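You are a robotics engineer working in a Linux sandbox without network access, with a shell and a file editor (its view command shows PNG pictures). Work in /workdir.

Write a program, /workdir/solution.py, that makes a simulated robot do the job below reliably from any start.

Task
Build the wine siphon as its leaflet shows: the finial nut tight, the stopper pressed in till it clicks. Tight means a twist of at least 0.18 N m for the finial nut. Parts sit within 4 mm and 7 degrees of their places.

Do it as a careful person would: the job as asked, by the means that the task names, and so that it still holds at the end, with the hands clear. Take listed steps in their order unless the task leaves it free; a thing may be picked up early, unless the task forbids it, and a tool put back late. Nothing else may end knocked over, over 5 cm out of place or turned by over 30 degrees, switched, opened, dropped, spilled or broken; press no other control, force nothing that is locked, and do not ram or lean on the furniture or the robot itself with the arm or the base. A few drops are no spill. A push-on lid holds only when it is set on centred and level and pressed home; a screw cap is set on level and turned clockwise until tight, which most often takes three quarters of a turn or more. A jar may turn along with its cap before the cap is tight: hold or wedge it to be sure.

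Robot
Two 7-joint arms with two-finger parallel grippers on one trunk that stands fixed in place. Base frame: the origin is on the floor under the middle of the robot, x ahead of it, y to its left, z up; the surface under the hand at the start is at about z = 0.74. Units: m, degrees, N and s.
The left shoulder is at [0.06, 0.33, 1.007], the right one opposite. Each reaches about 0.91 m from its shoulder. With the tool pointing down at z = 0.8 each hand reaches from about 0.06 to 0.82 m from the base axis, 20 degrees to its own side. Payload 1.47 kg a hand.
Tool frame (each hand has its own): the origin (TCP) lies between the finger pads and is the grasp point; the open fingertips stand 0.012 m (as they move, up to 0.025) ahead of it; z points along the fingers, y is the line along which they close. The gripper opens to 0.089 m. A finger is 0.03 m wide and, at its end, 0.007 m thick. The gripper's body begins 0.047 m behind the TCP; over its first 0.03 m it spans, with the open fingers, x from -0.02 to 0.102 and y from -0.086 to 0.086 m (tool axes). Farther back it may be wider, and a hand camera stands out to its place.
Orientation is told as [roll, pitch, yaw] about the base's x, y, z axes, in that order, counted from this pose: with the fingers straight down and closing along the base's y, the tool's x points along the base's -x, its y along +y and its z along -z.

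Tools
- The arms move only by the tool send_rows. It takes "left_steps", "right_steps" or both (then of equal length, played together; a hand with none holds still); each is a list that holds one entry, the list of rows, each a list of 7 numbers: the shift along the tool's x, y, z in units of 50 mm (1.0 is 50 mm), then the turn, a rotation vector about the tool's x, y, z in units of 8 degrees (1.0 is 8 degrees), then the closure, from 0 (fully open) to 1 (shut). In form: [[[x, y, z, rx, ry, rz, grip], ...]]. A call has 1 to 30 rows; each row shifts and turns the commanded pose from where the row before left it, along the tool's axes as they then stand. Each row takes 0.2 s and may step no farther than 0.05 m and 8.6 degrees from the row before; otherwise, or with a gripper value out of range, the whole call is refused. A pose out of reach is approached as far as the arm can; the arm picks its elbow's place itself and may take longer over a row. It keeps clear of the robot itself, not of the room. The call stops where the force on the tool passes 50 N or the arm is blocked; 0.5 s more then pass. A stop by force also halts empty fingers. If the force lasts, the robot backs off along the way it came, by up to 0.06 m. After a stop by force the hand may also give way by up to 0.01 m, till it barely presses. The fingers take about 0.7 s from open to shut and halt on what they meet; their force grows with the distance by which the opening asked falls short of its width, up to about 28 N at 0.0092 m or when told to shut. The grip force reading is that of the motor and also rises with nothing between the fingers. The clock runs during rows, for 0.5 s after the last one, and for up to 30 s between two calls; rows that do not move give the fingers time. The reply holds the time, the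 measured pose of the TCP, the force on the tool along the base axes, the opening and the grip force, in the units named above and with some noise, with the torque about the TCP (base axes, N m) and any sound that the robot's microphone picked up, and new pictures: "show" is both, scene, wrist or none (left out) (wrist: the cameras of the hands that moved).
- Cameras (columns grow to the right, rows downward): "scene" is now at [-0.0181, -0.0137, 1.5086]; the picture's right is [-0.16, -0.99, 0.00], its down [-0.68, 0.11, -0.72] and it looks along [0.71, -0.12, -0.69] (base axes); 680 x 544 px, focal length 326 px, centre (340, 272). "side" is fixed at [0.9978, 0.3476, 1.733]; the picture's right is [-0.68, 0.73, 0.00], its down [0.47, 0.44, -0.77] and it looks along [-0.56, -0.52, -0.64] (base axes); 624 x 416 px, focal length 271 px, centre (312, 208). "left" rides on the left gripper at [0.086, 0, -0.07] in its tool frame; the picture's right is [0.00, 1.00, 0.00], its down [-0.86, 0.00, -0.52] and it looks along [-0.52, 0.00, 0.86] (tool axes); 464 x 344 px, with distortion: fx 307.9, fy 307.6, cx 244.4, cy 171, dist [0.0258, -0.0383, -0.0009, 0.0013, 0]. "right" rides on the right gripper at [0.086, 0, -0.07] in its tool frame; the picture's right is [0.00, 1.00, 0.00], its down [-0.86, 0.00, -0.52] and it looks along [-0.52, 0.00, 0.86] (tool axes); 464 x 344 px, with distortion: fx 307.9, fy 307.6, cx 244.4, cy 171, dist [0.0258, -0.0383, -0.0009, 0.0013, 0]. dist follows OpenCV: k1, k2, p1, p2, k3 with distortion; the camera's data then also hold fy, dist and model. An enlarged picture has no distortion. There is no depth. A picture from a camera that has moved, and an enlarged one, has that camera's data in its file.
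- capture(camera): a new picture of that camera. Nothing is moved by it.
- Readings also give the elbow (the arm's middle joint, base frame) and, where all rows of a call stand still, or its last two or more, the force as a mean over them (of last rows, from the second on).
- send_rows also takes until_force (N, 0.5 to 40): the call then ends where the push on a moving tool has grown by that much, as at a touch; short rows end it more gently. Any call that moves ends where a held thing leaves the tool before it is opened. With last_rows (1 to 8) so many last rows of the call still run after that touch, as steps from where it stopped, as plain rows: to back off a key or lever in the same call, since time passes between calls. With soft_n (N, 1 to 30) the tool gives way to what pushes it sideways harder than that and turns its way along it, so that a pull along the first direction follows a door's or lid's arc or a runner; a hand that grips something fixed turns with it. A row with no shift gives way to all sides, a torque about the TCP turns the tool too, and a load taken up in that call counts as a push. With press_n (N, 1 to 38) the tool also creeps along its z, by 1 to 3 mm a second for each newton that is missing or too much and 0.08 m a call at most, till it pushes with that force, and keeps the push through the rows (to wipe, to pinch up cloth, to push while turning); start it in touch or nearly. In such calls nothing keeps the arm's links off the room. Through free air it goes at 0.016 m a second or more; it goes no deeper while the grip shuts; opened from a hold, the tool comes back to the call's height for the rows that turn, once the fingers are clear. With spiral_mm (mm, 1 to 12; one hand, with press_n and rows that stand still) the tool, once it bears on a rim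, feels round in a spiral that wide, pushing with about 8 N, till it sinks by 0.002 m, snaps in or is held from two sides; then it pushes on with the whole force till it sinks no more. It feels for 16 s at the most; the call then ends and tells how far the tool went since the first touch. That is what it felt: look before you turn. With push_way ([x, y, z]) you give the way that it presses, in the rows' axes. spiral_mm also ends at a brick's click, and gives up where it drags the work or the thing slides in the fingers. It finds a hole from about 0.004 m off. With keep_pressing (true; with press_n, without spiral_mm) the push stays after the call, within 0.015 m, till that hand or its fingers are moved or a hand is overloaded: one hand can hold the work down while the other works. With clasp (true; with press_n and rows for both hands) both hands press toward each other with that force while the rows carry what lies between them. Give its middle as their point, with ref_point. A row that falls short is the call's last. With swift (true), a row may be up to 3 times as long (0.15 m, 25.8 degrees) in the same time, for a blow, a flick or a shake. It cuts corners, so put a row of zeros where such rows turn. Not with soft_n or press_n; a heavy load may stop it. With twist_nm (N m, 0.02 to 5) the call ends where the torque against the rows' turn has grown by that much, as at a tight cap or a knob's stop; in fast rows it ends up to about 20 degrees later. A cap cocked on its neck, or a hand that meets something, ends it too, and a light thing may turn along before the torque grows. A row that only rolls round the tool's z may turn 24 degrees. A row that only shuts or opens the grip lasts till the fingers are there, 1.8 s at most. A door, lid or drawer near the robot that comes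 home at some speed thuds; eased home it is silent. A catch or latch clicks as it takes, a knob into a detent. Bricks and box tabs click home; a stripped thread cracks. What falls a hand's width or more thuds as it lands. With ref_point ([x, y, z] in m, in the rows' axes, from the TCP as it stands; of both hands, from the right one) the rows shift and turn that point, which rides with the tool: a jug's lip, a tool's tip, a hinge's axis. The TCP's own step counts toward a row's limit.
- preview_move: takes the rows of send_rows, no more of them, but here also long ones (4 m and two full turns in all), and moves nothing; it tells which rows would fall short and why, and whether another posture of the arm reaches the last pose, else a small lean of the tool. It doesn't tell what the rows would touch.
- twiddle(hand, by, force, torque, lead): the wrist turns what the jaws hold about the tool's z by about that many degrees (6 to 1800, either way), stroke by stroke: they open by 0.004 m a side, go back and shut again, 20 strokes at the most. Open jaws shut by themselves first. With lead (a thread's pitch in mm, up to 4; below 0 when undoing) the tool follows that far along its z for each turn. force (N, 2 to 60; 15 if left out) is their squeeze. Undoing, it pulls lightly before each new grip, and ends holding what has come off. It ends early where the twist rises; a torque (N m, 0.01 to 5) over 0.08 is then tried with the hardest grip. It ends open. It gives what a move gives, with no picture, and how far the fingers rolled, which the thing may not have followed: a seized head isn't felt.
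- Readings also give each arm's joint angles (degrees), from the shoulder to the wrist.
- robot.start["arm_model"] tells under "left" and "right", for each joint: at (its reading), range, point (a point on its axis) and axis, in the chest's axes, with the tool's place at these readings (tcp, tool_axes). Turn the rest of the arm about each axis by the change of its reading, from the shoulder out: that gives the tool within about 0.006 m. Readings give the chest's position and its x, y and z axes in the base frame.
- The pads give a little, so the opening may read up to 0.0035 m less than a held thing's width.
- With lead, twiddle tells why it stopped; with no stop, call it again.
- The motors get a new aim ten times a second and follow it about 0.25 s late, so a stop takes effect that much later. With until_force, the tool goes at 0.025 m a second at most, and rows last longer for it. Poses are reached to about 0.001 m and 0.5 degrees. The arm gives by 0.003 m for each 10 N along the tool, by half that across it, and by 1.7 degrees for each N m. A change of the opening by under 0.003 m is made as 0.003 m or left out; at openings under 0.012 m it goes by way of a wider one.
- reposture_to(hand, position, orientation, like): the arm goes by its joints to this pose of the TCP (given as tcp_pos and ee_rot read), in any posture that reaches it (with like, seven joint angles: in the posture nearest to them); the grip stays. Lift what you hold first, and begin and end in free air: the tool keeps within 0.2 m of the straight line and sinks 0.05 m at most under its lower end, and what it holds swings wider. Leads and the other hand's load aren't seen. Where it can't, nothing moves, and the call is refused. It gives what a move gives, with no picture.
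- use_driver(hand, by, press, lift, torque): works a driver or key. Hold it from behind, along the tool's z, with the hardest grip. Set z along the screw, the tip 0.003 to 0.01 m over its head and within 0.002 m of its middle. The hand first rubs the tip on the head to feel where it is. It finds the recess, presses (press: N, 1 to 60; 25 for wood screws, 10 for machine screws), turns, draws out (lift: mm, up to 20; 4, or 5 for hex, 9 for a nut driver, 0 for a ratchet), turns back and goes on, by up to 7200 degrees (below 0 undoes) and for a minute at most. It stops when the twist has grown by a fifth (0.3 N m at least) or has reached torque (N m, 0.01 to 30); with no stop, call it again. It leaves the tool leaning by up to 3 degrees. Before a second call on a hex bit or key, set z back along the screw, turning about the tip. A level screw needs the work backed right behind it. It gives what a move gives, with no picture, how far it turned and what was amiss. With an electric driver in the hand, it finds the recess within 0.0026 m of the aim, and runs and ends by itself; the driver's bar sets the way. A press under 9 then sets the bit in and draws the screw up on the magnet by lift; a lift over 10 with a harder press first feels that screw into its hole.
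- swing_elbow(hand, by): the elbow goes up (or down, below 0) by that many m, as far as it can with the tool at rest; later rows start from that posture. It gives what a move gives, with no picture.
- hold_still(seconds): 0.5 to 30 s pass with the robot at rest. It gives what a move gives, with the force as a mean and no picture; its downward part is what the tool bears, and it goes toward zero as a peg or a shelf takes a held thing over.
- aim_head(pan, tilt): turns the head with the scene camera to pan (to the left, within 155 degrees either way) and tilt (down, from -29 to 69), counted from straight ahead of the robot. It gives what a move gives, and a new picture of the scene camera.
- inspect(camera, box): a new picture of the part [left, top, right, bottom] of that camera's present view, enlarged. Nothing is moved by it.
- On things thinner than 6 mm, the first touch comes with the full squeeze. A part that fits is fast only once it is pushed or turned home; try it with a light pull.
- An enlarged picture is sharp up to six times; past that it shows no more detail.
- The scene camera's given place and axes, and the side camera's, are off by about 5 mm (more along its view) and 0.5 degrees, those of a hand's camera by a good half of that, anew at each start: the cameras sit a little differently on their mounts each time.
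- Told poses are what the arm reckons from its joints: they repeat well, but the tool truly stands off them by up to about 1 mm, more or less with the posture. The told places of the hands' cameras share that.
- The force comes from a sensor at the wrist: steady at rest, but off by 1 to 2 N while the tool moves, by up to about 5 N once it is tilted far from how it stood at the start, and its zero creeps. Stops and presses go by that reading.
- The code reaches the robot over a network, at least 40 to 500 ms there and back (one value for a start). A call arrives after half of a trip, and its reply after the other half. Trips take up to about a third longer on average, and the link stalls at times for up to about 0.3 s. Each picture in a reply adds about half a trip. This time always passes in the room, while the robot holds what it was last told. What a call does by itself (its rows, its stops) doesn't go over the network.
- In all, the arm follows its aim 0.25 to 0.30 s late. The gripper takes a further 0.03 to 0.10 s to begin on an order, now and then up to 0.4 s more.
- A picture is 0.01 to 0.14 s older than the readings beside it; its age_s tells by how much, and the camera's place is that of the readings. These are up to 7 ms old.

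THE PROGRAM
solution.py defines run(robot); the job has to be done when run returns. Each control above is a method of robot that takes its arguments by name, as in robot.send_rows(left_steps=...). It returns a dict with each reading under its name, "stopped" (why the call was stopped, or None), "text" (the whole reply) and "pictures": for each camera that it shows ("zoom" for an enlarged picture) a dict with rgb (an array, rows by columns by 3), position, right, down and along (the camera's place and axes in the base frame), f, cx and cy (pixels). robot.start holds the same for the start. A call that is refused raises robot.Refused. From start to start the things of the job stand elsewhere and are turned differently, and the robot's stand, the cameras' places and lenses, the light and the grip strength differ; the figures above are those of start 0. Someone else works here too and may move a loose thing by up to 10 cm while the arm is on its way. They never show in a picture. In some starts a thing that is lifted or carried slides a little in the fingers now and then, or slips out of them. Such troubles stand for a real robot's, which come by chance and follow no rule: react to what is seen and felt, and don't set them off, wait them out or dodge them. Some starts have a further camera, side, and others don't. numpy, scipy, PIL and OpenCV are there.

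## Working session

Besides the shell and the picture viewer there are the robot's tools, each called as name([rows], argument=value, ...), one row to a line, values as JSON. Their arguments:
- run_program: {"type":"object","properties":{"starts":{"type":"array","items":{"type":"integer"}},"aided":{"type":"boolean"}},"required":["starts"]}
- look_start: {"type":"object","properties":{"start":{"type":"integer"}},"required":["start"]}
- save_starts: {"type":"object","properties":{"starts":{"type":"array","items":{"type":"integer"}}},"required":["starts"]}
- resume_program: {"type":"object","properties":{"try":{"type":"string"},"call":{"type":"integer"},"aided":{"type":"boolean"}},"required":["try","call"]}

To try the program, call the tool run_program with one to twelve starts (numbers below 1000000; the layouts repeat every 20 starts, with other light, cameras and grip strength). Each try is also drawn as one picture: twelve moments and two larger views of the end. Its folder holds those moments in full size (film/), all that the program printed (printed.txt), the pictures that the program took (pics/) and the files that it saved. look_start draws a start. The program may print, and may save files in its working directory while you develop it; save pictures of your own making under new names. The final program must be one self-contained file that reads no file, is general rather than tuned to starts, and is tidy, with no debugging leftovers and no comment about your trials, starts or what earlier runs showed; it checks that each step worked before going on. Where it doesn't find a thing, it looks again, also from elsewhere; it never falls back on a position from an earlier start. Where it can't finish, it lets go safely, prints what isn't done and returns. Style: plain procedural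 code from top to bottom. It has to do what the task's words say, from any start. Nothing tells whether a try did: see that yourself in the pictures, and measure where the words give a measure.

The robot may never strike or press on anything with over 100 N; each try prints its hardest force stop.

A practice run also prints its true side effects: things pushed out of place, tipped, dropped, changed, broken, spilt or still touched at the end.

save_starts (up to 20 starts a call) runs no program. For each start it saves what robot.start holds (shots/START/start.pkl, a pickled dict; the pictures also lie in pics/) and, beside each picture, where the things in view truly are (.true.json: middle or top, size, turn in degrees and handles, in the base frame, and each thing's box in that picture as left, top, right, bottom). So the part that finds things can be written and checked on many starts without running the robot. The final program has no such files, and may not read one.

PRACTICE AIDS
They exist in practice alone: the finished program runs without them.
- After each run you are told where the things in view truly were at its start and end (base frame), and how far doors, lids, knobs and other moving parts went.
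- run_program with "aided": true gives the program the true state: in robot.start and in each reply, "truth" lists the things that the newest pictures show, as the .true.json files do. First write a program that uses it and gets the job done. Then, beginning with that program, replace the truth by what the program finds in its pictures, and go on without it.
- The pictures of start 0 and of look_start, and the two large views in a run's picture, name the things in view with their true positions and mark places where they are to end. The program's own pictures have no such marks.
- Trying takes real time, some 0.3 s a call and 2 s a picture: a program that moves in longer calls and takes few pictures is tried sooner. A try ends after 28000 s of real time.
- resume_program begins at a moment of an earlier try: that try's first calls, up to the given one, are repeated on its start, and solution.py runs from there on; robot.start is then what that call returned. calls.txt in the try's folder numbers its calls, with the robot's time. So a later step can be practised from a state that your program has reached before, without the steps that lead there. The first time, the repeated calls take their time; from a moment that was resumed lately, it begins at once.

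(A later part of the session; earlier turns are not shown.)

```bash
cd /workdir/dev; wc -l src/*.py hooks.py; cat src/00_head.py src/10_shapes.py
```

```text
   66 src/00_head.py
  132 src/10_shapes.py
  176 src/20_vision.py
  248 src/25_find.py
  106 src/30_motion.py
  127 src/40_plan.py
  435 src/50_steps.py
   47 hooks.py
 1337 total
"""Builds the wine siphon, part by part in the order of its leaflet.

The hand cameras find each part by the outline of its shape. A part is looked at again just
before it is taken, measured in the fingers together with its seat, lowered by feel, and
looked at once more after it is let go.
"""
import itertools
import math

import cv2
import numpy as np
from scipy import fft
from scipy.spatial.transform import Rotation


class Trouble(Exception):
    """A step has not worked."""


TABLE = 0.74
SIDE = {'left': 1, 'right': -1}
STATE = {}      # the robot, its newest reply, the table's tint and what else stands on it
ARMS = {}       # for each hand: its commanded pose, its grip, its camera's offset and what it holds
PLACES = {}     # for each thing that stands somewhere: its pose as last seen
RIDERS = {'foot': [], 'holder': []}     # the parts that are built, and those that wait in the holder
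RANDOM = np.random.default_rng(1)


# ---------------------------------------------------------------- poses

def turn(x=0.0, y=0.0, z=0.0):
    """The rotation by a rotation vector given in degrees."""
    return Rotation.from_rotvec([x, y, z], degrees=True).as_matrix()


def pose(place=(0, 0, 0), axes=np.eye(3)):
    matrix = np.eye(4)
    matrix[:3, :3], matrix[:3, 3] = axes, place
    return matrix


def carry(where, points):
    return np.asarray(points) @ where[:3, :3].T + where[:3, 3]


def heading(vector):
    return math.degrees(math.atan2(vector[1], vector[0]))


def angle_between(a, b):
    return math.degrees(math.atan2(np.linalg.norm(np.cross(a, b)), np.dot(a, b)))


def wrap(angle, period=360):
    return (angle + period / 2) % period - period / 2


def tool_pose(stance):
    """A stance is x, y, z, yaw and pitch; with pitch above 0 the camera's side is the low one."""
    return pose(stance[:3], turn(z=stance[3]) @ turn(y=-stance[4]) @ np.diag([-1.0, 1.0, -1.0]))


def raised(stance, by):
    return np.asarray(stance) + [0, 0, by, 0, 0]


# ---------------------------------------------------------------- shapes (given in mm, kept in m)

def loft(rings):
    """A mesh through equally long rings: its edges (two ends, two face normals) and its triangles."""
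    here = np.array(rings, float) / 1000
    onward = np.roll(here, -1, axis=1)
    normals = np.cross(onward[1:] - here[:-1], here[1:] - onward[:-1])
    normals /= np.linalg.norm(normals, axis=2, keepdims=True) + 1e-18
    edges = [np.stack([here[:-1], here[1:], normals, np.roll(normals, 1, axis=1)], axis=2),
             np.stack([here[1:-1], onward[1:-1], normals[:-1], normals[1:]], axis=2)]
    if np.allclose(here[0], here[-1]):
        edges.append(np.stack([here[0], onward[0], normals[-1], normals[0]], axis=1))
    faces = [np.stack([here[:-1], onward[:-1], onward[1:]], axis=2),
             np.stack([here[:-1], onward[1:], here[1:]], axis=2)]
    return np.concatenate([e.reshape(-1, 4, 3) for e in edges]), np.concatenate(faces).reshape(-1, 3, 3)


def ring(outline, z):
    return np.column_stack([outline, np.full(len(outline), z)])


def rectangle(a, b):
    return np.array([[a, b], [-a, b], [-a, -b], [a, -b]], float)


def solid(outline, profile, at=(0, 0)):
    """The outline, scaled and raised by each pair of the profile."""
    return loft([ring(outline * scale + at, z) for scale, z in profile])


def slab(outline, bottom, top, at=(0, 0)):
    return solid(outline, [(0, bottom), (1, bottom), (1, top), (0, top)], at)


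def sleeve(outline, outer, inner, bottom, top, at=(0, 0)):
    return solid(outline, [(outer, bottom), (outer, top), (inner, top), (inner, bottom), (outer, bottom)], at)


def joined(*meshes):
    return np.concatenate([m[0] for m in meshes]), np.concatenate([m[1] for m in meshes])


def placed(mesh, where):
    edges = np.concatenate([carry(where, mesh[0][:, :2]), mesh[0][:, 2:] @ where[:3, :3].T], axis=1)
    return edges, carry(where, mesh[1])


SQUARE = rectangle(1, 1)
ROUND = 1.003 * np.array([[math.cos(a), math.sin(a)] for a in np.arange(32) * math.pi / 16])
BLADE = np.array([(50.9, 11.7), (40.8, 12.9), (37.9, 26.7), (26, 18.8), (16.2, 23.7)])
PLATE = [ring(rectangle(55 - inset, 95 - inset), z)
         for inset, z in ((2.7, 0), (0.3, 2.5), (0.3, 13.5), (0.6, 14.7), (1.5, 15.6), (2.7, 16))]
SHAPES = {
    'foot': joined(loft([PLATE[0] * [0, 0, 1], *PLATE, PLATE[-1] * [0, 0, 1]]),
                   sleeve(ROUND, 33.6, 30.3, 16, 19, (0, 40)), sleeve(SQUARE, 12.8, 7.35, 16, 56, (0, -50))),
    'holder': joined(slab(rectangle(35, 117), 0, 5), slab(15 * SQUARE, 5, 40, (0, -92.3)),
                     slab(15.3 * SQUARE, 5, 14, (0, -44.3)), slab(18 * SQUARE, 5, 40, (0, 2.5)),
                     slab(28 * SQUARE, 5, 55.6, (0, 82.3))),
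    'dish': solid(ROUND, [(0, 0), (29, 0), (29, 14), (25.8, 14), (25.8, 4), (0, 4)]),
    'cup': solid(ROUND, [(0, 0), (19, 0), (23, 47.6), (20, 47.6), (16, 4), (0, 4)]),
    'post': joined(solid(SQUARE, [(0, 0), (5, 0), (7, 2), (7, 101), (5, 101), (5, 120.5), (3, 124), (0, 124)]),
                   solid(ROUND, [(0, 124), (3, 124), (3, 133.5), (2, 135), (0, 135)])),
    'arm': joined(sleeve(SQUARE, 11.9, 5.5, 0, 12), slab(rectangle(22.8, 6), 0, 12, (34.7, 0)),
                  sleeve(ROUND, 33, 26, 0, 12, (90, 0))),
    'leaf': joined(sleeve(SQUARE, 11.9, 5.7, 0, 12),
                   slab(np.array([(61.7, 0), *BLADE, (10.5, 0), *BLADE[::-1] * [1, -1]]) - [30, 0], 0, 2.8, (30, 0))),
    'nut': solid(ROUND, [(0, 0), (9, 0), (9, 11.2), (13.4, 14.1), (13.4, 25.3), (3, 35.2), (0, 35.2)]),
    'cork': solid(ROUND, [(24.5, 0), (24.5, 8), (30, 8), (30, 18), (21, 18), (21, 0), (24.5, 0)]),
    'flask': solid(ROUND, [(0, 0), (4.5, 0), (7, 12), (20, 35), (20, 49.5), (27.5, 50), (34, 60), (38.3, 70),
                           (39.8, 80), (38.3, 90), (35, 100), (27.5, 110), (19.5, 120), (15.5, 127), (15.5, 154),
                           (12.4, 154), (12.4, 127), (0, 127)]),
    'tube': solid(ROUND, [(0, 0), (6.5, 0), (10.4, 5), (10.4, 70), (16, 70), (16, 82), (8.35, 82), (8.35, 60),
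                          (0, 60)]),
    'stopper': solid(ROUND, [(0, 0), (6.5, 0), (7.9, 1.5), (7.9, 9), (13, 9), (13, 22.3), (12.6, 23.7),
                             (11.7, 24.6), (10.3, 25), (0, 25)]),
}
IN_HOLDER = {'post': pose([0, -0.0923, 0.005]), 'stopper': pose([0, -0.0443, 0.005]),
             'tube': pose([0, 0.0025, 0.005]), 'flask': pose([0, 0.0823, 0.0057])}


def lying(middle, height):
    """The pose of a part on its side, with that point of its axis at that height (mm)."""
    return pose([-middle / 1000, 0, height / 1000], turn(y=90))


RESTS = {'nut': [lying(19.7, 13.4), pose()]}
PERIODS = {'foot': 360, 'holder': 360, 'arm': 360, 'leaf': 360, 'post': 90}
TINTS = {'dish': (0.08, -0.09, 0.2), 'nut': (0.07, -0.23, 0.1), 'leaf': (-0.15, -0.11, 0.1),
         'cup': (-0.03, 0, 0.08), 'cork': (-0.01, -0.03, 0.08)}

# In the leaflet's order: what a part goes into, where it enters, how deep it goes (mm), the push it may take (N).
SEATS = {'dish': ('foot', (0, 40, 19), 3, 3), 'cup': ('dish', (0, 0, 14), 10, 3),
         'post': ('foot', (0, -50, 56), 40, 10), 'arm': ('post', (0, 0, 135), 34, 10),
         'leaf': ('post', (0, 0, 135), 22, 10), 'nut': ('post', (0, 0, 135), 0, 3),
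         'cork': ('arm', (90, 0, 12), 8, 3), 'flask': ('cork', (0, 0, 18), 50, 6),
         'tube': ('flask', (0, 0, 154), 70, 6), 'stopper': ('tube', (0, 0, 82), 7.3, 6)}
THREAD = 0.009
SEAT_YAWS = {'arm': 90, 'leaf': -90}

# Where the pads take a part (x, z), how low they may come, its width there and the opening around it (mm).
GRIPS = {'dish': (0, 9.5, 5, 58, 76), 'cup': (0, 42, 28, 45, 66), 'post': (0, 92, 80, 14, 34),
         'arm': (35, 7, 2, 12, 32), 'leaf': (0, 8.5, 4.5, 24, 44), 'nut': (0, 19.7, 2.5, 27, 46),
         'cork': (0, 14, 10, 60, 78), 'flask': (0, 144, 132, 31, 52), 'tube': (0, 77, 71.5, 32, 48),
         'stopper': (0, 18, 11.5, 26, 40)}

WIDEST = 0.0888
POSTURE = [25, -45, -25, 134, -16, 86, -130]
LOOKOUTS = [[(0.33, 0.33, 0.28), (0.33, 0.1, 0.28), (0.5, 0.1, 0.32), (0.5, 0.33, 0.32)],
            [(0.42, 0.48, 0.32), (0.42, 0.21, 0.32), (0.58, 0.21, 0.34), (0.56, 0.46, 0.34)]]
SEEN = 0.35     # the share of a thing's edges that has to show for it to count as seen


def finger_reach(gap):
    """How far the fingertips stand ahead of the TCP at this opening."""
    return float(np.interp(gap, [0, 0.013, 0.026, 0.044, 0.062, 0.076, WIDEST],
                           [0.0245, 0.0255, 0.0255, 0.024, 0.0211, 0.0176, 0.0127]))


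def finger_mesh(gap, whole=True):
    """Both fingers in the tool's frame: pad, plate and rib, and if whole the knuckle too."""
    tip, inside = finger_reach(gap) * 1000, gap * 500
    layers = [(15.3, 1.4, 41, 2.1, 0, 2.4), (15.9, 0, 41, 2.7, 2.4, 6.9), (7.5, 10.5, 53, 1, 6.9, 14)]
    pieces = []
    for half, front, back, bevel, near, far in layers + whole * [(13, 38, 66, 1, 2, 30)]:
        outline = np.array([(half, tip - back), (half, tip - front - bevel), (half - bevel, tip - front),
                            (bevel - half, tip - front), (-half, tip - front - bevel), (-half, tip - back)])
        middle = outline.mean(axis=0)
        pieces += [slab(outline - middle, inside + near, inside + far, middle),
                   slab(outline - middle, -inside - far, -inside - near, middle)]
    return placed(joined(*pieces), pose(axes=turn(x=90)))
```

```bash
cd /workdir/dev; cat src/20_vision.py src/25_find.py
```

```text
# ---------------------------------------------------------------- measuring in pictures

def softened(rgb):
    return cv2.GaussianBlur(np.sqrt(rgb.astype(np.float32) + 8) * 16, (0, 0), 0.9)


def edge_field(image):
    """For each pixel the doubled direction across an edge, at length 1 on a clear one."""
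    gx, gy = (cv2.Sobel(image, cv2.CV_32F, *order, scale=1 / 8) for order in ((1, 0), (0, 1)))
    field = np.dstack([(gx * gx - gy * gy).sum(axis=2), 2 * (gx * gy).sum(axis=2)])
    return field / (cv2.dilate(np.linalg.norm(field, axis=2), np.ones((5, 5))) + 12)[..., None]


def view_of(picture, hand, tool, gap):
    camera = pose(picture['position'], np.column_stack([picture['right'], picture['down'], picture['along']]))
    image = softened(picture['rgb'])
    return dict(camera=camera @ ARMS[hand]['mount'], f=picture['f'], image=image, field=edge_field(image),
                centre=np.array([picture['cx'], picture['cy']]) - 0.5, rgb=picture['rgb'], hand=hand, tool=tool,
                fingers=carry(tool, finger_mesh(gap)[1]))


def project(view, points):
    inside = (np.asarray(points) - view['camera'][:3, 3]) @ view['camera'][:3, :3]
    return inside[..., :2] / np.maximum(inside[..., 2:], 1e-3) * view['f'] + view['centre']


def in_frame(view, pixels):
    return np.all((pixels > 4) & (pixels < np.array(view['rgb'].shape[1::-1]) - 5), axis=-1)


def read_off(image, pixels):
    return cv2.remap(image, pixels.astype(np.float32), None, cv2.INTER_LINEAR)


def hidden(points, faces, eye):
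    a, b, c = (faces[:, k] - eye for k in range(3))
    normals = np.cross(b - a, c - a)
    depths = (normals * a).sum(axis=1)
    front = depths < -1e-14
    a, b, c, rays = a[front], b[front], c[front], points - eye
    inside = (rays @ np.cross(a, b).T <= 0) & (rays @ np.cross(b, c).T <= 0) & (rays @ np.cross(c, a).T <= 0)
    return (inside & (depths[front] > rays @ normals[front].T * 0.995)).any(axis=1)


def outline_points(mesh, eye, spacing, others, creases=True):
    """Points on the edges of a mesh that show from eye, and the edges' directions there."""
    edges, faces = mesh
    towards = eye - (edges[:, 0] + edges[:, 1]) / 2
    first, second = ((towards * edges[:, k]).sum(axis=1) > 0 for k in (2, 3))
    sharp = creases & ((edges[:, 2] * edges[:, 3]).sum(axis=1) < 0.8)
    edges = edges[(first != second) | (sharp & first & second)]
    lengths = np.linalg.norm(edges[:, 1] - edges[:, 0], axis=1)
    ends = np.cumsum(lengths)
    spacing = max(spacing, ends[-1] / 600)
    wanted = np.arange(spacing / 2, ends[-1], spacing)
    which = np.searchsorted(ends, wanted)
    directions = (edges[which, 1] - edges[which, 0]) / lengths[which, None]
    points = edges[which, 1] - directions * (ends[which] - wanted)[:, None]
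    shown = ~hidden(points, np.concatenate([faces, *others]), eye)
    return points[shown], directions[shown]


def expected_edges(view, mesh, frame, others, creases):
    """Where a mesh's edges fall in a view, their normals, and how they shift as the frame moves or grows."""
    eye = view['camera'][:3, 3]
    spacing = 3 * np.linalg.norm(frame[:3, 3] - eye) / view['f']
    points, directions = outline_points(mesh, eye, spacing, [*others, view['fingers']], creases)
    kept = in_frame(view, project(view, points))
    points, directions = points[kept], directions[kept]
    pixels = project(view, points)
    normals = (project(view, points + 1e-4 * directions) - pixels) @ [[0, 1], [-1, 0]]
    normals /= np.linalg.norm(normals, axis=1, keepdims=True) + 1e-12
    motions = [axis / 1000 for axis in frame[:3, :3].T]
    motions += [np.cross(axis, points - frame[:3, 3]) * math.radians(1) for axis in frame[:3, :3].T]
    motions += [(points - frame[:3, 3]) / 100]
    shifts = np.stack([(project(view, points + 0.01 * m) - pixels) * 100 for m in motions])
    return pixels, normals, shifts


def doubled(normals):
    return np.stack([normals[:, 0] ** 2 - normals[:, 1] ** 2, 2 * normals[:, 0] * normals[:, 1]], axis=1)


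def best_offset(sights, spread):
    """A coarse search within the spread for the offset that lays most edges on edges."""
    parents = np.zeros((1, 6))
    for blur, scale, count in ((2.5, 1, 1200), (1.3, 0.22, 800), (1.0, 0.07, 300)):
        trials = parents[RANDOM.integers(len(parents), size=count)] + RANDOM.normal(size=(count, 6)) * scale
        trials[:len(parents)] = parents
        score, used = 0, 0
        for view, (pixels, normals, shifts) in sights:
            some = slice(None, None, 1 + len(pixels) // 120)
            moved = pixels[some] + np.tensordot(trials * spread, shifts[:6, some], 1)
            field = cv2.GaussianBlur(view['field'], (0, 0), blur) * (0.6 + 0.6 * blur)
            score = score + (read_off(field, moved) * doubled(normals[some])).sum(axis=(1, 2))
            used += len(pixels[some])
        score = score / used - 0.004 * (trials ** 2 * (spread > 0)).sum(axis=1)
        parents = trials[np.argsort(-score)[:12]]
    return parents[0] * spread


def edge_misses(view, pixels, normals, reach):
    """How far along each normal the nearest clear edge lies, how strong it is, and how much it brightens."""
    steps = np.arange(-reach - 2, reach + 2.1, 0.5)
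    line = pixels[:, None] + steps[:, None] * normals[:, None]
    aside = (normals @ [[0, 1], [-1, 0]])[:, None]
    profile = sum(read_off(view['image'], line + k * aside) for k in (-1.5, 0, 1.5)) / 3
    slope = np.linalg.norm(profile[:, 4:] - profile[:, :-4], axis=2) / 2
    before, here, after = slope[:, :-2], slope[:, 1:-1], slope[:, 2:]
    merit = np.sqrt(here) * np.exp(-(steps[3:-3] / reach) ** 2) * ((here >= before) & (here > after))
    at = np.arange(len(pixels)), merit.argmax(axis=1)
    between = 0.25 * (before[at] - after[at]) / np.minimum(before[at] - 2 * here[at] + after[at], -1e-6)
    behind, ahead = (profile[at[0], at[1] + k].sum(axis=1) for k in (0, 6))
    return (steps[3:-3][at[1]] + np.clip(between, -0.5, 0.5), here[at] * (merit[at] > 0),
            (ahead - behind) / (ahead + behind + 1))


def fit(views, mesh, guess, spread, others=(), frame=None, creases=True, size=0.015):
    """The pose near guess at which the mesh's edges lie on those in the views, and the share that do.

    spread is how far it may be off: three shifts (mm) and three turns (degrees) in the frame's axes.
    The mesh's size may be off by the share size, and bright areas may bleed into dark ones.
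    """
    spread = np.array([*spread, size * 100], float)
    frame = pose(guess[:3, 3]) if frame is None else frame
    offset, where, share = np.zeros(7), guess, 0.0
    for reach in (None, 3.5, 2.5, 2):
        middle = pose(carry(frame, offset[:3] / 1000), frame[:3, :3])
        there = placed(mesh, where)
        there[0][:, :2] += (there[0][:, :2] - middle[:3, 3]) * offset[6] / 100
        there[1][:] += (there[1] - middle[:3, 3]) * offset[6] / 100
        sights = [(view, expected_edges(view, there, middle, others, creases)) for view in views]
        sights = [sight for sight in sights if len(sight[1][0]) >= 12]
        if not sights:
            return guess, 0.0
        if reach is None:
            offset[:6] = best_offset(sights, spread[:6])
        else:
            rows, misses, weights, clear = [], [], [], []
            for view, (pixels, normals, shifts) in sights:
                miss, strength, rise = edge_misses(view, pixels, normals, reach)
                rows.append(np.column_stack([(shifts * normals).sum(axis=2).T * spread, 0.5 * rise]))
                misses.append(miss + 0.7 * rise)
                weights.append(strength ** 2 / (strength ** 2 + 16) * min(1, 60 / len(miss)))
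                agrees = read_off(view['field'], (pixels + miss[:, None] * normals)[None])[0] * doubled(normals)
                clear.append(np.clip(agrees.sum(axis=1) * 2, 0, 1))
            rows, misses, weights = np.vstack(rows), np.concatenate(misses), np.concatenate(weights)
            step, pull = np.zeros(8), np.r_[offset / np.maximum(spread, 1e-9), 0]
            for _ in range(6):
                trust = 2 * weights / (1 + ((misses - rows @ step) / (0.3 * reach)) ** 2)
                step = np.linalg.solve(rows.T * trust @ rows + np.eye(8), rows.T @ (trust * misses) - pull)
            share = float(np.mean(np.concatenate(clear) * np.exp(-((misses - rows @ step) / 1.6) ** 2)))
            offset = offset + step[:7] * spread
        where = frame @ pose(offset[:3] / 1000, turn(*offset[3:6])) @ np.linalg.inv(frame) @ guess
    return where, share


def shift_camera(hand, views, by):
    ARMS[hand]['mount'] = ARMS[hand]['mount'] @ by
    for view in views:
        view['camera'] = view['camera'] @ by


def calibrate(hand, views):
    """Corrects the told place of a hand's camera by where its open fingers show in the views."""
    seen = [dict(view, camera=np.linalg.inv(view['tool']) @ view['camera'], fingers=np.zeros((0, 3, 3)))
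            for view in views]
    camera = seen[0]['camera']
    fits = [fit(seen, finger_mesh(WIDEST, False), pose(camera[:3, 2] * depth), (2.5, 2.5, 4, 0.15, 0.15, 0.15),
                frame=camera, creases=False, size=0) for depth in (-0.006, 0, 0.006)]
    found, share = max(fits, key=lambda result: result[1])
    if share > 0.45:
        shift_camera(hand, views, np.linalg.inv(camera) @ np.linalg.inv(found) @ camera)
    note('mount', hand, round(share, 2), (ARMS[hand]['mount'][:3, 3] * 1000).round(1))


# ---------------------------------------------------------------- finding things on the table

CELL = 0.002
GRID = (432, 720)
CORNER = np.array([0.1, -0.8])
CELLS = np.stack(np.meshgrid(*map(np.arange, GRID), indexing='ij'), axis=2) * CELL + CORNER


def disc(radius):
    return cv2.getStructuringElement(cv2.MORPH_ELLIPSE, (2 * radius + 1, 2 * radius + 1))


def grown(mask, radius):
    return cv2.dilate(mask.astype(np.uint8), disc(radius)) > 0


def painted(shape, triangles):
    mask = np.zeros(shape, np.uint8)
    for triangle in np.clip(triangles, -3000, 3000).round().astype(np.int32):
        cv2.fillConvexPoly(mask, triangle, 1)
    return mask


def footprint(mesh):
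    """The cells under a mesh, its holes included."""
    mask = painted(GRID, ((mesh[1][..., :2] - CORNER) / CELL)[..., ::-1])
    outlines, _ = cv2.findContours(mask, cv2.RETR_EXTERNAL, cv2.CHAIN_APPROX_SIMPLE)
    return cv2.drawContours(mask, outlines, -1, 1, -1) > 0


def from_above(view, level, left_out=()):
    """The view laid flat on a level over the table, and the cells that it shows past what is left out."""
    eye, height = view['camera'][:3, 3], TABLE + level
    lens = np.array([[view['f'], 0, view['centre'][0]], [0, view['f'], view['centre'][1]], [0, 0, 1]])
    warp = lens @ view['camera'][:3, :3].T @ np.column_stack([[0, CELL, 0], [CELL, 0, 0], [*CORNER, height] - eye])
    covered = painted(view['rgb'].shape[:2], project(view, np.concatenate([view['fingers'], *left_out])))
    clear = cv2.erode(255 - 255 * covered, disc(5), borderValue=0)
    smooth = cv2.GaussianBlur(view['image'], (0, 0), max(0.3, 0.4 * CELL * view['f'] / (eye[2] - height) - 0.5))
    image, shown = (cv2.warpPerspective(layer, warp, GRID[::-1], flags=cv2.INTER_LINEAR | cv2.WARP_INVERSE_MAP)
                    for layer in (smooth, clear))
    near = np.hypot(*(CELLS - eye[:2]).T).T < 1.7 * (eye[2] - height)
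    return np.maximum(image, 1), (shown > 250) & near


def edge_map(views, level):
    total, count = np.zeros((*GRID, 2), np.float32), np.full(GRID, 0.5, np.float32)
    for view in views:
        image, shown = from_above(view, level)
        total += edge_field(image) * shown[..., None]
        count += shown
    return cv2.GaussianBlur(total / count[..., None], (0, 0), 0.7)


def tint(image):
    return np.log(image[..., ::2] / image[..., 1:2])


def wood_tint(views):
    """The tint of the table's top, as it shows around the foot."""
    plate = footprint(placed(SHAPES['foot'], PLACES['foot']))
    around = grown(plate, 25) & ~grown(plate, 10)
    flat = [from_above(view, 0) for view in views]
    return np.median(np.concatenate([tint(image[shown & around]) for image, shown in flat]), axis=0)


def bare_wood(views):
    """The cells where some view shows the table's top: smooth, wide and of its tint."""
    bare = np.zeros(GRID, bool)
    for view in views:
        image, shown = from_above(view, 0)
        slope = sum((cv2.Sobel(image, cv2.CV_32F, *order, scale=1 / 8) ** 2).sum(axis=2) for order in ((1, 0), (0, 1)))
        calm, tints, wood = shown & (slope < 90), tint(cv2.blur(image, (3, 3))), STATE['wood']
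        for _ in range(3):
            alike = calm & (np.linalg.norm(tints - wood, axis=2) < 0.05)
            wood = np.median(tints[alike], axis=0) if alike.any() else wood
        alike = cv2.morphologyEx(alike.astype(np.uint8), cv2.MORPH_OPEN, disc(1))
        _, labels, stats, _ = cv2.connectedComponentsWithStats(alike, connectivity=4)
        bare |= (labels > 0) & (stats[labels, cv2.CC_STAT_AREA] > 500)
    return bare


def proposals(views, mesh, period, region, bare=None):
    """Likely poses of a mesh that stands on the table: its outline shows, with bare wood around it."""
    points, directions = outline_points(mesh, np.array([0.001, 0.002, 5]), CELL / 2, [])
    flat = abs(directions[:, 2]) < 0.5
    level = np.median(points[flat, 2])
    kept = flat & (abs(points[:, 2] - level) < 0.0055)
    layers = [(edge_map(views, level).view(np.complex64)[..., 0], points[kept] @ [1, 1j, 0],
               (directions[kept] @ [1, 1j, 0]) ** 2 / kept.sum(), 2)]
    if bare is not None:
        under = footprint(placed(mesh, pose([0.5, 0, 0])))
        around = grown(under, 12) & ~grown(under, 6)
        weights = 0.2 * around / around.sum() - 0.2 * under / under.sum()
        layers.append((bare.astype(np.float32), CELLS[weights != 0] @ [1, 1j] - 0.5, weights[weights != 0], 0))
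    spectra = [fft.fft2(layer[0]) for layer in layers]
    best, best_yaw = np.full(GRID, -1, np.float32), np.zeros(GRID)
    for yaw in np.arange(0, math.radians(period or 1), 0.006 / abs(points[:, :2]).max()):
        product = 0
        for spectrum, (_, places, weights, spin) in zip(spectra, layers):
            template = np.zeros(GRID, np.complex64)
            at = np.round(places * np.exp(1j * yaw) / -CELL)
            np.add.at(template, (at.real.astype(int), at.imag.astype(int)), weights * np.exp(1j * spin * yaw))
            product = product + spectrum * fft.fft2(template)
        score = fft.ifft2(product).real
        best_yaw[score > best] = math.degrees(yaw)
        best = np.maximum(best, score)
    best[~region] = -1
    found = []
    for _ in range(3):
        cell = np.unravel_index(best.argmax(), GRID)
        found.append((pose([*CELLS[cell], TABLE], turn(z=best_yaw[cell])), best[cell]))
        cv2.circle(best, (int(cell[1]), int(cell[0])), 10, -1, -1)
    return found


def best_views(views, mesh, count=4):
    """The views that show most of the mesh from nearest."""
    points = mesh[0][:, 0]
    merits = []
    for view in views:
        eye = view['camera'][:3, 3]
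        shown = (in_frame(view, project(view, points)) & ~hidden(points, view['fingers'], eye)).mean()
        merits.append((shown > 0.4) * shown ** 2 / np.linalg.norm(points.mean(axis=0) - eye))
    return [views[k] for k in np.argsort(merits)[::-1][:count] if merits[k] > 0]


def colour_miss(views, name, mesh):
    """How far the colour inside the mesh's outline lies outside of what the part shows."""
    if name not in TINTS:
        return 0
    misses = []
    for view in views:
        inside, fingers = (painted(view['rgb'].shape[:2], project(view, faces)) for faces in (mesh[1], view['fingers']))
        if (inside > fingers).any():
            shade = np.median(tint(view['image'][inside > fingers]), axis=0) - STATE['wood']
            misses.append(np.linalg.norm(shade - TINTS[name][:2]) - TINTS[name][2])
    return max(0, min(misses, default=0))


def scenery(*without):
    return [placed(SHAPES[name], where) for name, where in PLACES.items() if name not in without]


def with_riders(name):
    """The shape of a thing together with the parts that it carries."""
    return joined(SHAPES[name], *(placed(SHAPES[part], np.linalg.inv(PLACES[name]) @ PLACES[part])
                                  for part in RIDERS.get(name, ())))


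def record(name, where):
    for part in RIDERS.get(name, ()):
        PLACES[part] = where @ np.linalg.inv(PLACES[name]) @ PLACES[part]
    PLACES[name] = where


def find(name, views, region=True, least=0.3):
    """Searches the views for a thing on the table, in each way that it can rest, and records its place."""
    others = scenery(name, *RIDERS.get(name, ()))
    region = np.broadcast_to(region, GRID) & ~grown(sum(map(footprint, others), np.zeros(GRID)), 2)
    bare = bare_wood(views) if 'wood' in STATE else None
    results = []
    for rest in RESTS.get(name, [pose()]):
        shape = placed(with_riders(name), rest)
        period = PERIODS.get(name, 0) if abs(rest[2, 2]) > 0.9 else 360
        for guess, score in proposals(views, shape, period, region, bare):
            for flip in range(0, max(period, 1), 180):
                start = guess @ pose(axes=turn(z=flip))
                near = best_views(views, placed(shape, start))
                spread = (3, 3, 0, 0, 0, (period > 0) * 0.3 / abs(shape[1][..., :2]).max())
                where, share = fit(near, shape, start, spread, [mesh[1] for mesh in others])
                share -= 2 * colour_miss(near, name, placed(shape, where))
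                results.append((share + score, share, where @ rest))
    _, share, where = max(results, key=lambda result: result[0])
    note('find', name, [np.round(r[:2], 2).tolist() for r in sorted(results, key=lambda r: -r[0])[:3]], where[:3, 3].round(4))
    if share > least:
        record(name, where)
    return share > least


def calibrate_depth(hand, views):
    """Slides a hand's camera along its axis until the things that it shows stand on the table."""
    views, slides = [view for view in views if view['hand'] == hand], []
    for name in ('foot', 'holder', 'cork', 'arm', 'leaf', 'dish'):
        others = [mesh[1] for mesh in scenery(name)]
        for view in best_views(views, placed(SHAPES[name], PLACES[name])):
            where, share = fit([view], SHAPES[name], PLACES[name], (4, 4, 5, 0.3, 0.3, 1), others, size=0)
            slides += [(TABLE - where[2, 3]) / view['camera'][2, 2]] * (share > 0.5) * (2 if name == 'foot' else 1)
    shift_camera(hand, views, pose([0, 0, np.median([0, *slides])]))
    note('depth', hand, (np.sort(slides) * 1000).round(1))


# ---------------------------------------------------------------- what stands in the way

def foreign_heights(views):
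    """Heights for all that is no part of the siphon, and the cells free of it. Deep things rise like leaflets."""
    bare = bare_wood(views)
    known = np.concatenate([mesh[1] for mesh in scenery()])
    shown, past = (np.any([from_above(view, 0, left_out)[1] for view in views], axis=0) for left_out in ((), [known]))
    front = np.median(bare.argmax(axis=0)[bare.any(axis=0)]).astype(int)
    left = GRID[1] - np.median(bare[front:front + 150, ::-1].argmax(axis=1)).astype(int)
    foreign = (~grown(bare, 1) & (past | ~shown) & ~grown(sum(map(footprint, scenery())), 4)).astype(np.uint8)
    foreign[:front], foreign[:, left:] = 0, 0
    foreign = cv2.morphologyEx(foreign, cv2.MORPH_OPEN, disc(4))
    foreign = cv2.morphologyEx(foreign, cv2.MORPH_CLOSE, np.ones((1, 41)))
    wide = cv2.morphologyEx(foreign, cv2.MORPH_OPEN, np.ones((1, 91)))
    foreign |= np.maximum.accumulate(wide, axis=0)
    depth = np.zeros(GRID, np.float32)
    for row in range(1, GRID[0]):
        depth[row] = (depth[row - 1] + CELL) * foreign[row]
    free = grown(bare | (sum(map(footprint, scenery())) > 0), 5) & (foreign == 0)
    return np.clip(2.7 * depth, 0.055, 0.28) * foreign, free


def height_map(*without):
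    """How high things stand over the table: with a narrow, a middling and a wide margin around them."""
    heights = np.zeros(GRID, np.float32)
    faces = np.concatenate([mesh[1] for mesh in scenery(*without)])
    faces = faces[np.cross(faces[:, 1] - faces[:, 0], faces[:, 2] - faces[:, 0])[:, 2] > 0]
    for face in faces[np.argsort(faces[..., 2].max(axis=1))]:
        corners = ((face[:, :2] - CORNER) / CELL)[:, ::-1].round().astype(np.int32)
        cv2.fillConvexPoly(heights, corners, face[:, 2].max() - TABLE)
    return [cv2.dilate(np.maximum(heights, STATE['foreign']), disc(radius)) for radius in (1, 4, 10)]


def clearance(heights, points):
    cells = np.clip(((points[:, :2] - CORNER) / CELL).round().astype(int), 0, np.array(GRID) - 1)
    return float((points[:, 2] - TABLE - heights[cells[:, 0], cells[:, 1]]).min())


def box_points(spacing, *limits):
    """Points on the faces of a box, and of its mirror image across the gap. Given in mm, kept in m."""
    axes = [np.linspace(low, high, math.ceil((high - low) / spacing) + 1) for low, high in limits]
    points = np.stack(np.meshgrid(*axes), axis=3).reshape(-1, 3)
    points = points[((points == points.min(axis=0)) | (points == points.max(axis=0))).any(axis=1)]
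    return np.vstack([points, points * [1, -1, 1]]) / 1000


def hand_points(gap):
    """The fingers and the rest of the hand, as points in the tool's frame."""
    tip, inside = finger_reach(gap) * 1000, gap * 500
    fingers = [box_points(5, (-15.5, 15.5), (inside, inside + 7), (tip - 40, tip)),
               box_points(5, (-8, 8), (inside + 7, inside + 14), (-40, tip - 10))]
    body = [box_points(9, (-13, 13), (inside, inside + 42), (-65, tip - 48)),
            box_points(12, (-24, 34), (0, 54), (-110, -47)), box_points(12, (34, 110), (0, 20), (-100, -56)),
            box_points(14, (-58, 40), (0, 45), (-160, -84)), box_points(18, (-50, 50), (0, 50), (-290, -160))]
    return np.vstack(fingers), np.vstack(body)
```

```bash
cd /workdir/dev; cat src/30_motion.py src/40_plan.py
```

```text
# ---------------------------------------------------------------- moving the arms

def call(control, **arguments):
    STATE['reply'] = getattr(STATE['robot'], control)(**arguments)
    return STATE['reply']


def reading(hand, name):
    return np.array(STATE['reply'][f'{hand}_{name}'])


def measured_pose(hand):
    axes = Rotation.from_euler('xyz', reading(hand, 'ee_rot'), degrees=True).as_matrix()
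    return pose(reading(hand, 'tcp_pos'), axes @ np.diag([-1.0, 1.0, -1.0]))


def shoulder(hand):
    return np.array([0.06, 0.33 * SIDE[hand], 1.007])


def bearing(hand, place):
    return heading(np.asarray(place)[:3] - shoulder(hand))


def stance_of(tool, near_yaw):
    """The stance nearest to a tool pose, with its yaw counted on from near_yaw."""
    yaw = near_yaw + wrap(heading(tool[:3, 1]) - 90 - near_yaw)
    pitch = math.degrees(math.atan2(tool[:3, 2] @ turn(z=yaw)[:, 0], -tool[2, 2]))
    return np.array([*tool[:3, 3], yaw, pitch])


def adopt_measured(hand):
    """Goes on from where the hand is. The last joint tells how far its yaw is wound."""
    tool = measured_pose(hand)
    wound = SIDE[hand] * (reading(hand, 'joint angles')[6] + 160)
    ARMS[hand]['aim'], ARMS[hand]['stance'] = tool, stance_of(tool, bearing(hand, tool[:3, 3]) + wound)


def rows_through(start, stances, grip):
    rows = []
    for stance in stances:
        goal = tool_pose(stance)
        step = np.linalg.inv(start) @ goal
        spin = Rotation.from_matrix(step[:3, :3]).as_rotvec(degrees=True)
        rows.append([*(step[:3, 3] / 0.05).tolist(), *(spin / 8).tolist(), grip])
        start = goal
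    return rows


def along_way(way, marks, wanted):
    return np.stack([np.interp(wanted, marks, column) for column in way.T], axis=1)


def follow(hand, way, pace=0.03, **options):
    """Leads the hand through the stances, pace metres a row. Tells why it stopped, if it did."""
    arm = ARMS[hand]
    way = np.vstack([arm['stance'], way])
    legs = np.diff(way, axis=0)
    lengths = np.maximum(np.linalg.norm(legs[:, :3], axis=1) / pace, np.linalg.norm(legs[:, 3:], axis=1) / 7.5)
    marks = np.concatenate([[0], np.cumsum(lengths + 1e-6)])
    bounds = np.linspace(0, marks[-1], math.ceil(marks[-1] / 26) + 1)
    for begin, end in zip(bounds, bounds[1:]):
        count = math.ceil(end - begin) + 2
        speeds = np.minimum(1, np.minimum(np.arange(1, count + 1), np.arange(count, 0, -1)) / 2.5)
        stances = along_way(way, marks, begin + np.cumsum(speeds) / speeds.sum() * (end - begin))
        rows = rows_through(arm['aim'], [*stances, stances[-1], stances[-1]], arm['grip'])
        stopped = call('send_rows', **{hand + '_steps': [rows]}, **options)['stopped']
        if stopped:
            passed = along_way(way, marks, np.linspace(begin, end, 2000))
            nearest = passed[np.argmin(np.linalg.norm(passed[:, :3] - reading(hand, 'tcp_pos'), axis=1))]
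            if "row's line" in stopped:
                arm['stance'], arm['aim'] = nearest, tool_pose(nearest)
            else:
                adopt_measured(hand)
            return stopped
        arm['stance'], arm['aim'] = stances[-1], tool_pose(stances[-1])
    return None


def stance_error(hand, stance):
    return stance - stance_of(measured_pose(hand), stance[3])


def move(hand, way, pace=0.03):
    """A move through free air that has to arrive."""
    goal = np.atleast_2d(way)[-1]
    for _ in range(2):
        stopped = follow(hand, way, pace)
        if stopped:
            raise Trouble(f'the {hand} hand was stopped: {stopped}')
        error = stance_error(hand, goal)
        if np.linalg.norm(error[:3]) < 0.003 and np.linalg.norm(error[3:]) < 2:
            return
        call('hold_still', seconds=0.5)
        adopt_measured(hand)
        way = goal
    raise Trouble(f'the {hand} hand falls short of {np.round(goal, 3)}')


def set_grip(hand, gap):
    """Opens the fingers to gap, or shuts them with 0. Returns the opening that results."""
    ARMS[hand]['grip'] = float(np.clip(1 - gap / WIDEST, 0, 1))
    call('send_rows', **{hand + '_steps': [[[0, 0, 0, 0, 0, 0, ARMS[hand]['grip']]] * 2]})
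    return float(reading(hand, 'finger_gap'))


# ---------------------------------------------------------------- planning

def wound_by(hand, stance):
    return SIDE[hand] * (stance[3] - bearing(hand, stance))


def strain(hand, stance):
    """0 for a stance well within the arm's range, 1 at its limit."""
    tool = tool_pose(stance)
    back = shoulder(hand) - carry(tool, [0, 0, -0.247])
    along = back @ tool[:3, 2]
    stretch = math.hypot(along, np.linalg.norm(back - along * tool[:3, 2]) - 0.076)
    return max(0, (stretch - 0.56) / 0.075, (0.25 - math.hypot(*back[:2])) / 0.08,
               (abs(wound_by(hand, stance) - 157) - 115) / 25)


def room(maps, stance, points):
    """How far the hand could sink from a stance before its fingers or its body came too near something."""
    tool = tool_pose(stance)
    return min(clearance(maps[0], carry(tool, points[0])), clearance(maps[1], carry(tool, points[1])) - 0.006)


def route(hand, start, goal, maps, points):
    """Stances from start to goal that keep the points over everything and the arm in range, or None."""
    def drawn_in(stance):
        reach = stance[:2] - shoulder(hand)[:2]
        return np.array([*(shoulder(hand)[:2] + reach * 0.45 / np.linalg.norm(reach)), *stance[2:]])

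    limit = max(1, strain(hand, start), strain(hand, goal)) + 0.1
    for corners in ([start, goal], [start, drawn_in(start), drawn_in(goal), goal]):
        way = np.vstack([np.linspace(a, b, math.ceil(max(abs(b - a) / [0.012, 0.012, 0.03, 5, 4])) + 2)
                         for a, b in zip(corners, corners[1:])])
        way[:, 2] += [max(0, 0.02 - clearance(maps[2], carry(tool_pose(stance), points))) for stance in way]
        way[:, 2] = np.minimum(np.maximum.accumulate(way[:, 2]), np.maximum.accumulate(way[::-1, 2])[::-1])
        if max(strain(hand, stance) for stance in way) <= limit:
            return np.vstack([way, goal])
    return None


def in_reach(hand, stances):
    """Asks the robot whether the hand can follow these stances from where it is."""
    way = np.vstack([ARMS[hand]['stance'], stances])
    marks = np.cumsum(np.r_[0, np.linalg.norm(np.diff(way, axis=0) / [1, 1, 1, 250, 100], axis=1) + 1e-6])
    rows = rows_through(ARMS[hand]['aim'], along_way(way, marks, np.linspace(0, marks[-1], 31)[1:]), ARMS[hand]['grip'])
    try:
        text = STATE['robot'].preview_move(**{hand + '_steps': [rows]})['text']
    except STATE['robot'].Refused:
        return True
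    if 'fall short' in text: note('preview', text[text.index('fall short'):][:200])
    return 'fall short' not in text


def grip_point(name):
    return np.array([GRIPS[name][0], 0, GRIPS[name][1]]) / 1000


def upright(where):
    return where[2, 2] > 0.7


def pad_spot(name, *holds):
    """The point of the tool that meets a part's grip point, with the pads' corners clear in each pose and pitch."""
    across, back = np.meshgrid(np.arange(-11, 11.1, 0.5), np.arange(0, 14, 0.25))
    merit = np.minimum(back, 0.35 * (15.5 - abs(across))) + 0.01 * back
    for where, pitch in holds:
        below = GRIPS[name][1] - GRIPS[name][2] if upright(where) else (carry(where, grip_point(name))[2] - TABLE) * 1000 - 2.5
        lean = math.radians(pitch)
        merit[15.5 * abs(math.sin(lean)) - across * math.sin(lean) + back * math.cos(lean) > below] = -1
    best = merit.argmax()
    spot = np.array([across.flat[best] / 1000, 0, finger_reach(GRIPS[name][3] / 1000) - back.flat[best] / 1000])
    return spot if merit.flat[best] > 1 else None


def stance_at(name, where, spot, yaw, pitch):
    return np.array([*(carry(where, grip_point(name)) - tool_pose([0, 0, 0, yaw, pitch])[:3, :3] @ spot), yaw, pitch])


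def facing(where):
    """The heading of a standing part's x axis, or of a lying part's bottom."""
    return heading(where[:3, 0] if upright(where) else -where[:3, 2])


def level(where):
    """The pose with its lean taken out: standing straight, or lying flat."""
    return pose(where[:3, 3], turn(z=facing(where)) @ turn(y=0 if upright(where) else -90))


def top_over_pads(name, where, stance):
    lowest = carry(tool_pose(stance), hand_points(GRIPS[name][3] / 1000)[0])[:, 2].min()
    return carry(where, SHAPES[name][1])[..., 2].max() - lowest


def options(name, where, goal, maps, pitches):
    """Ways to take a part where it is and to set it at goal, best first: hand, the two stances, the pads' spot."""
    points = hand_points(GRIPS[name][4] / 1000)
    step = {'arm': 180, 'leaf': 90, 'post': 90}.get(name, 15) if upright(where) else 180
    spins = np.arange(0, 360, PERIODS.get(name, 15) or 15) if upright(goal) else [0]
    found = []
    for hand, pitch in itertools.product(SIDE, pitches):
        costs = {}

        def cost(at, spot, yaw, lean, rise):
            wound = SIDE[hand] * (yaw - bearing(hand, at[:3, 3]))
            yaw += SIDE[hand] * (wrap(wound - 157) + 157 - wound)
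            key = (at is goal, round(yaw), lean)
            if key not in costs:
                stance = stance_at(name, at, spot, yaw, lean)
                effort = max(strain(hand, stance), strain(hand, raised(stance, rise)))
                fits = effort <= 1 and room(maps, stance, points) > 0
                tight = fits and clearance(maps[2], carry(tool_pose(stance), points[1])) < 0.015
                costs[key] = (effort ** 2 + 0.5 * tight + abs(wound_by(hand, stance) - 60) / 600 if fits else math.inf, stance)
            return costs[key]

        for offset in range(0, 360, step):
            end_pitch = pitch + (upright(goal) and not upright(where)) * (90 if offset else -90)
            spot = pad_spot(name, (where, pitch), (goal, end_pitch)) if abs(end_pitch) <= 56 else None
            if spot is None:
                continue
            first, grasp = cost(where, spot, facing(where) + offset, pitch, 0.07)
            for spin in spins if first < math.inf else ():
                second, release = cost(goal, spot, facing(goal) + offset + spin, end_pitch, SEATS[name][2] / 1000 + 0.03)
                total = first + second + abs(pitch) / 30 + abs(release[3] - grasp[3]) / 600
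                if total < math.inf:
                    found.append((total, hand, grasp, release, spot))
    return [option[1:] for option in sorted(found, key=lambda option: option[0])]
```

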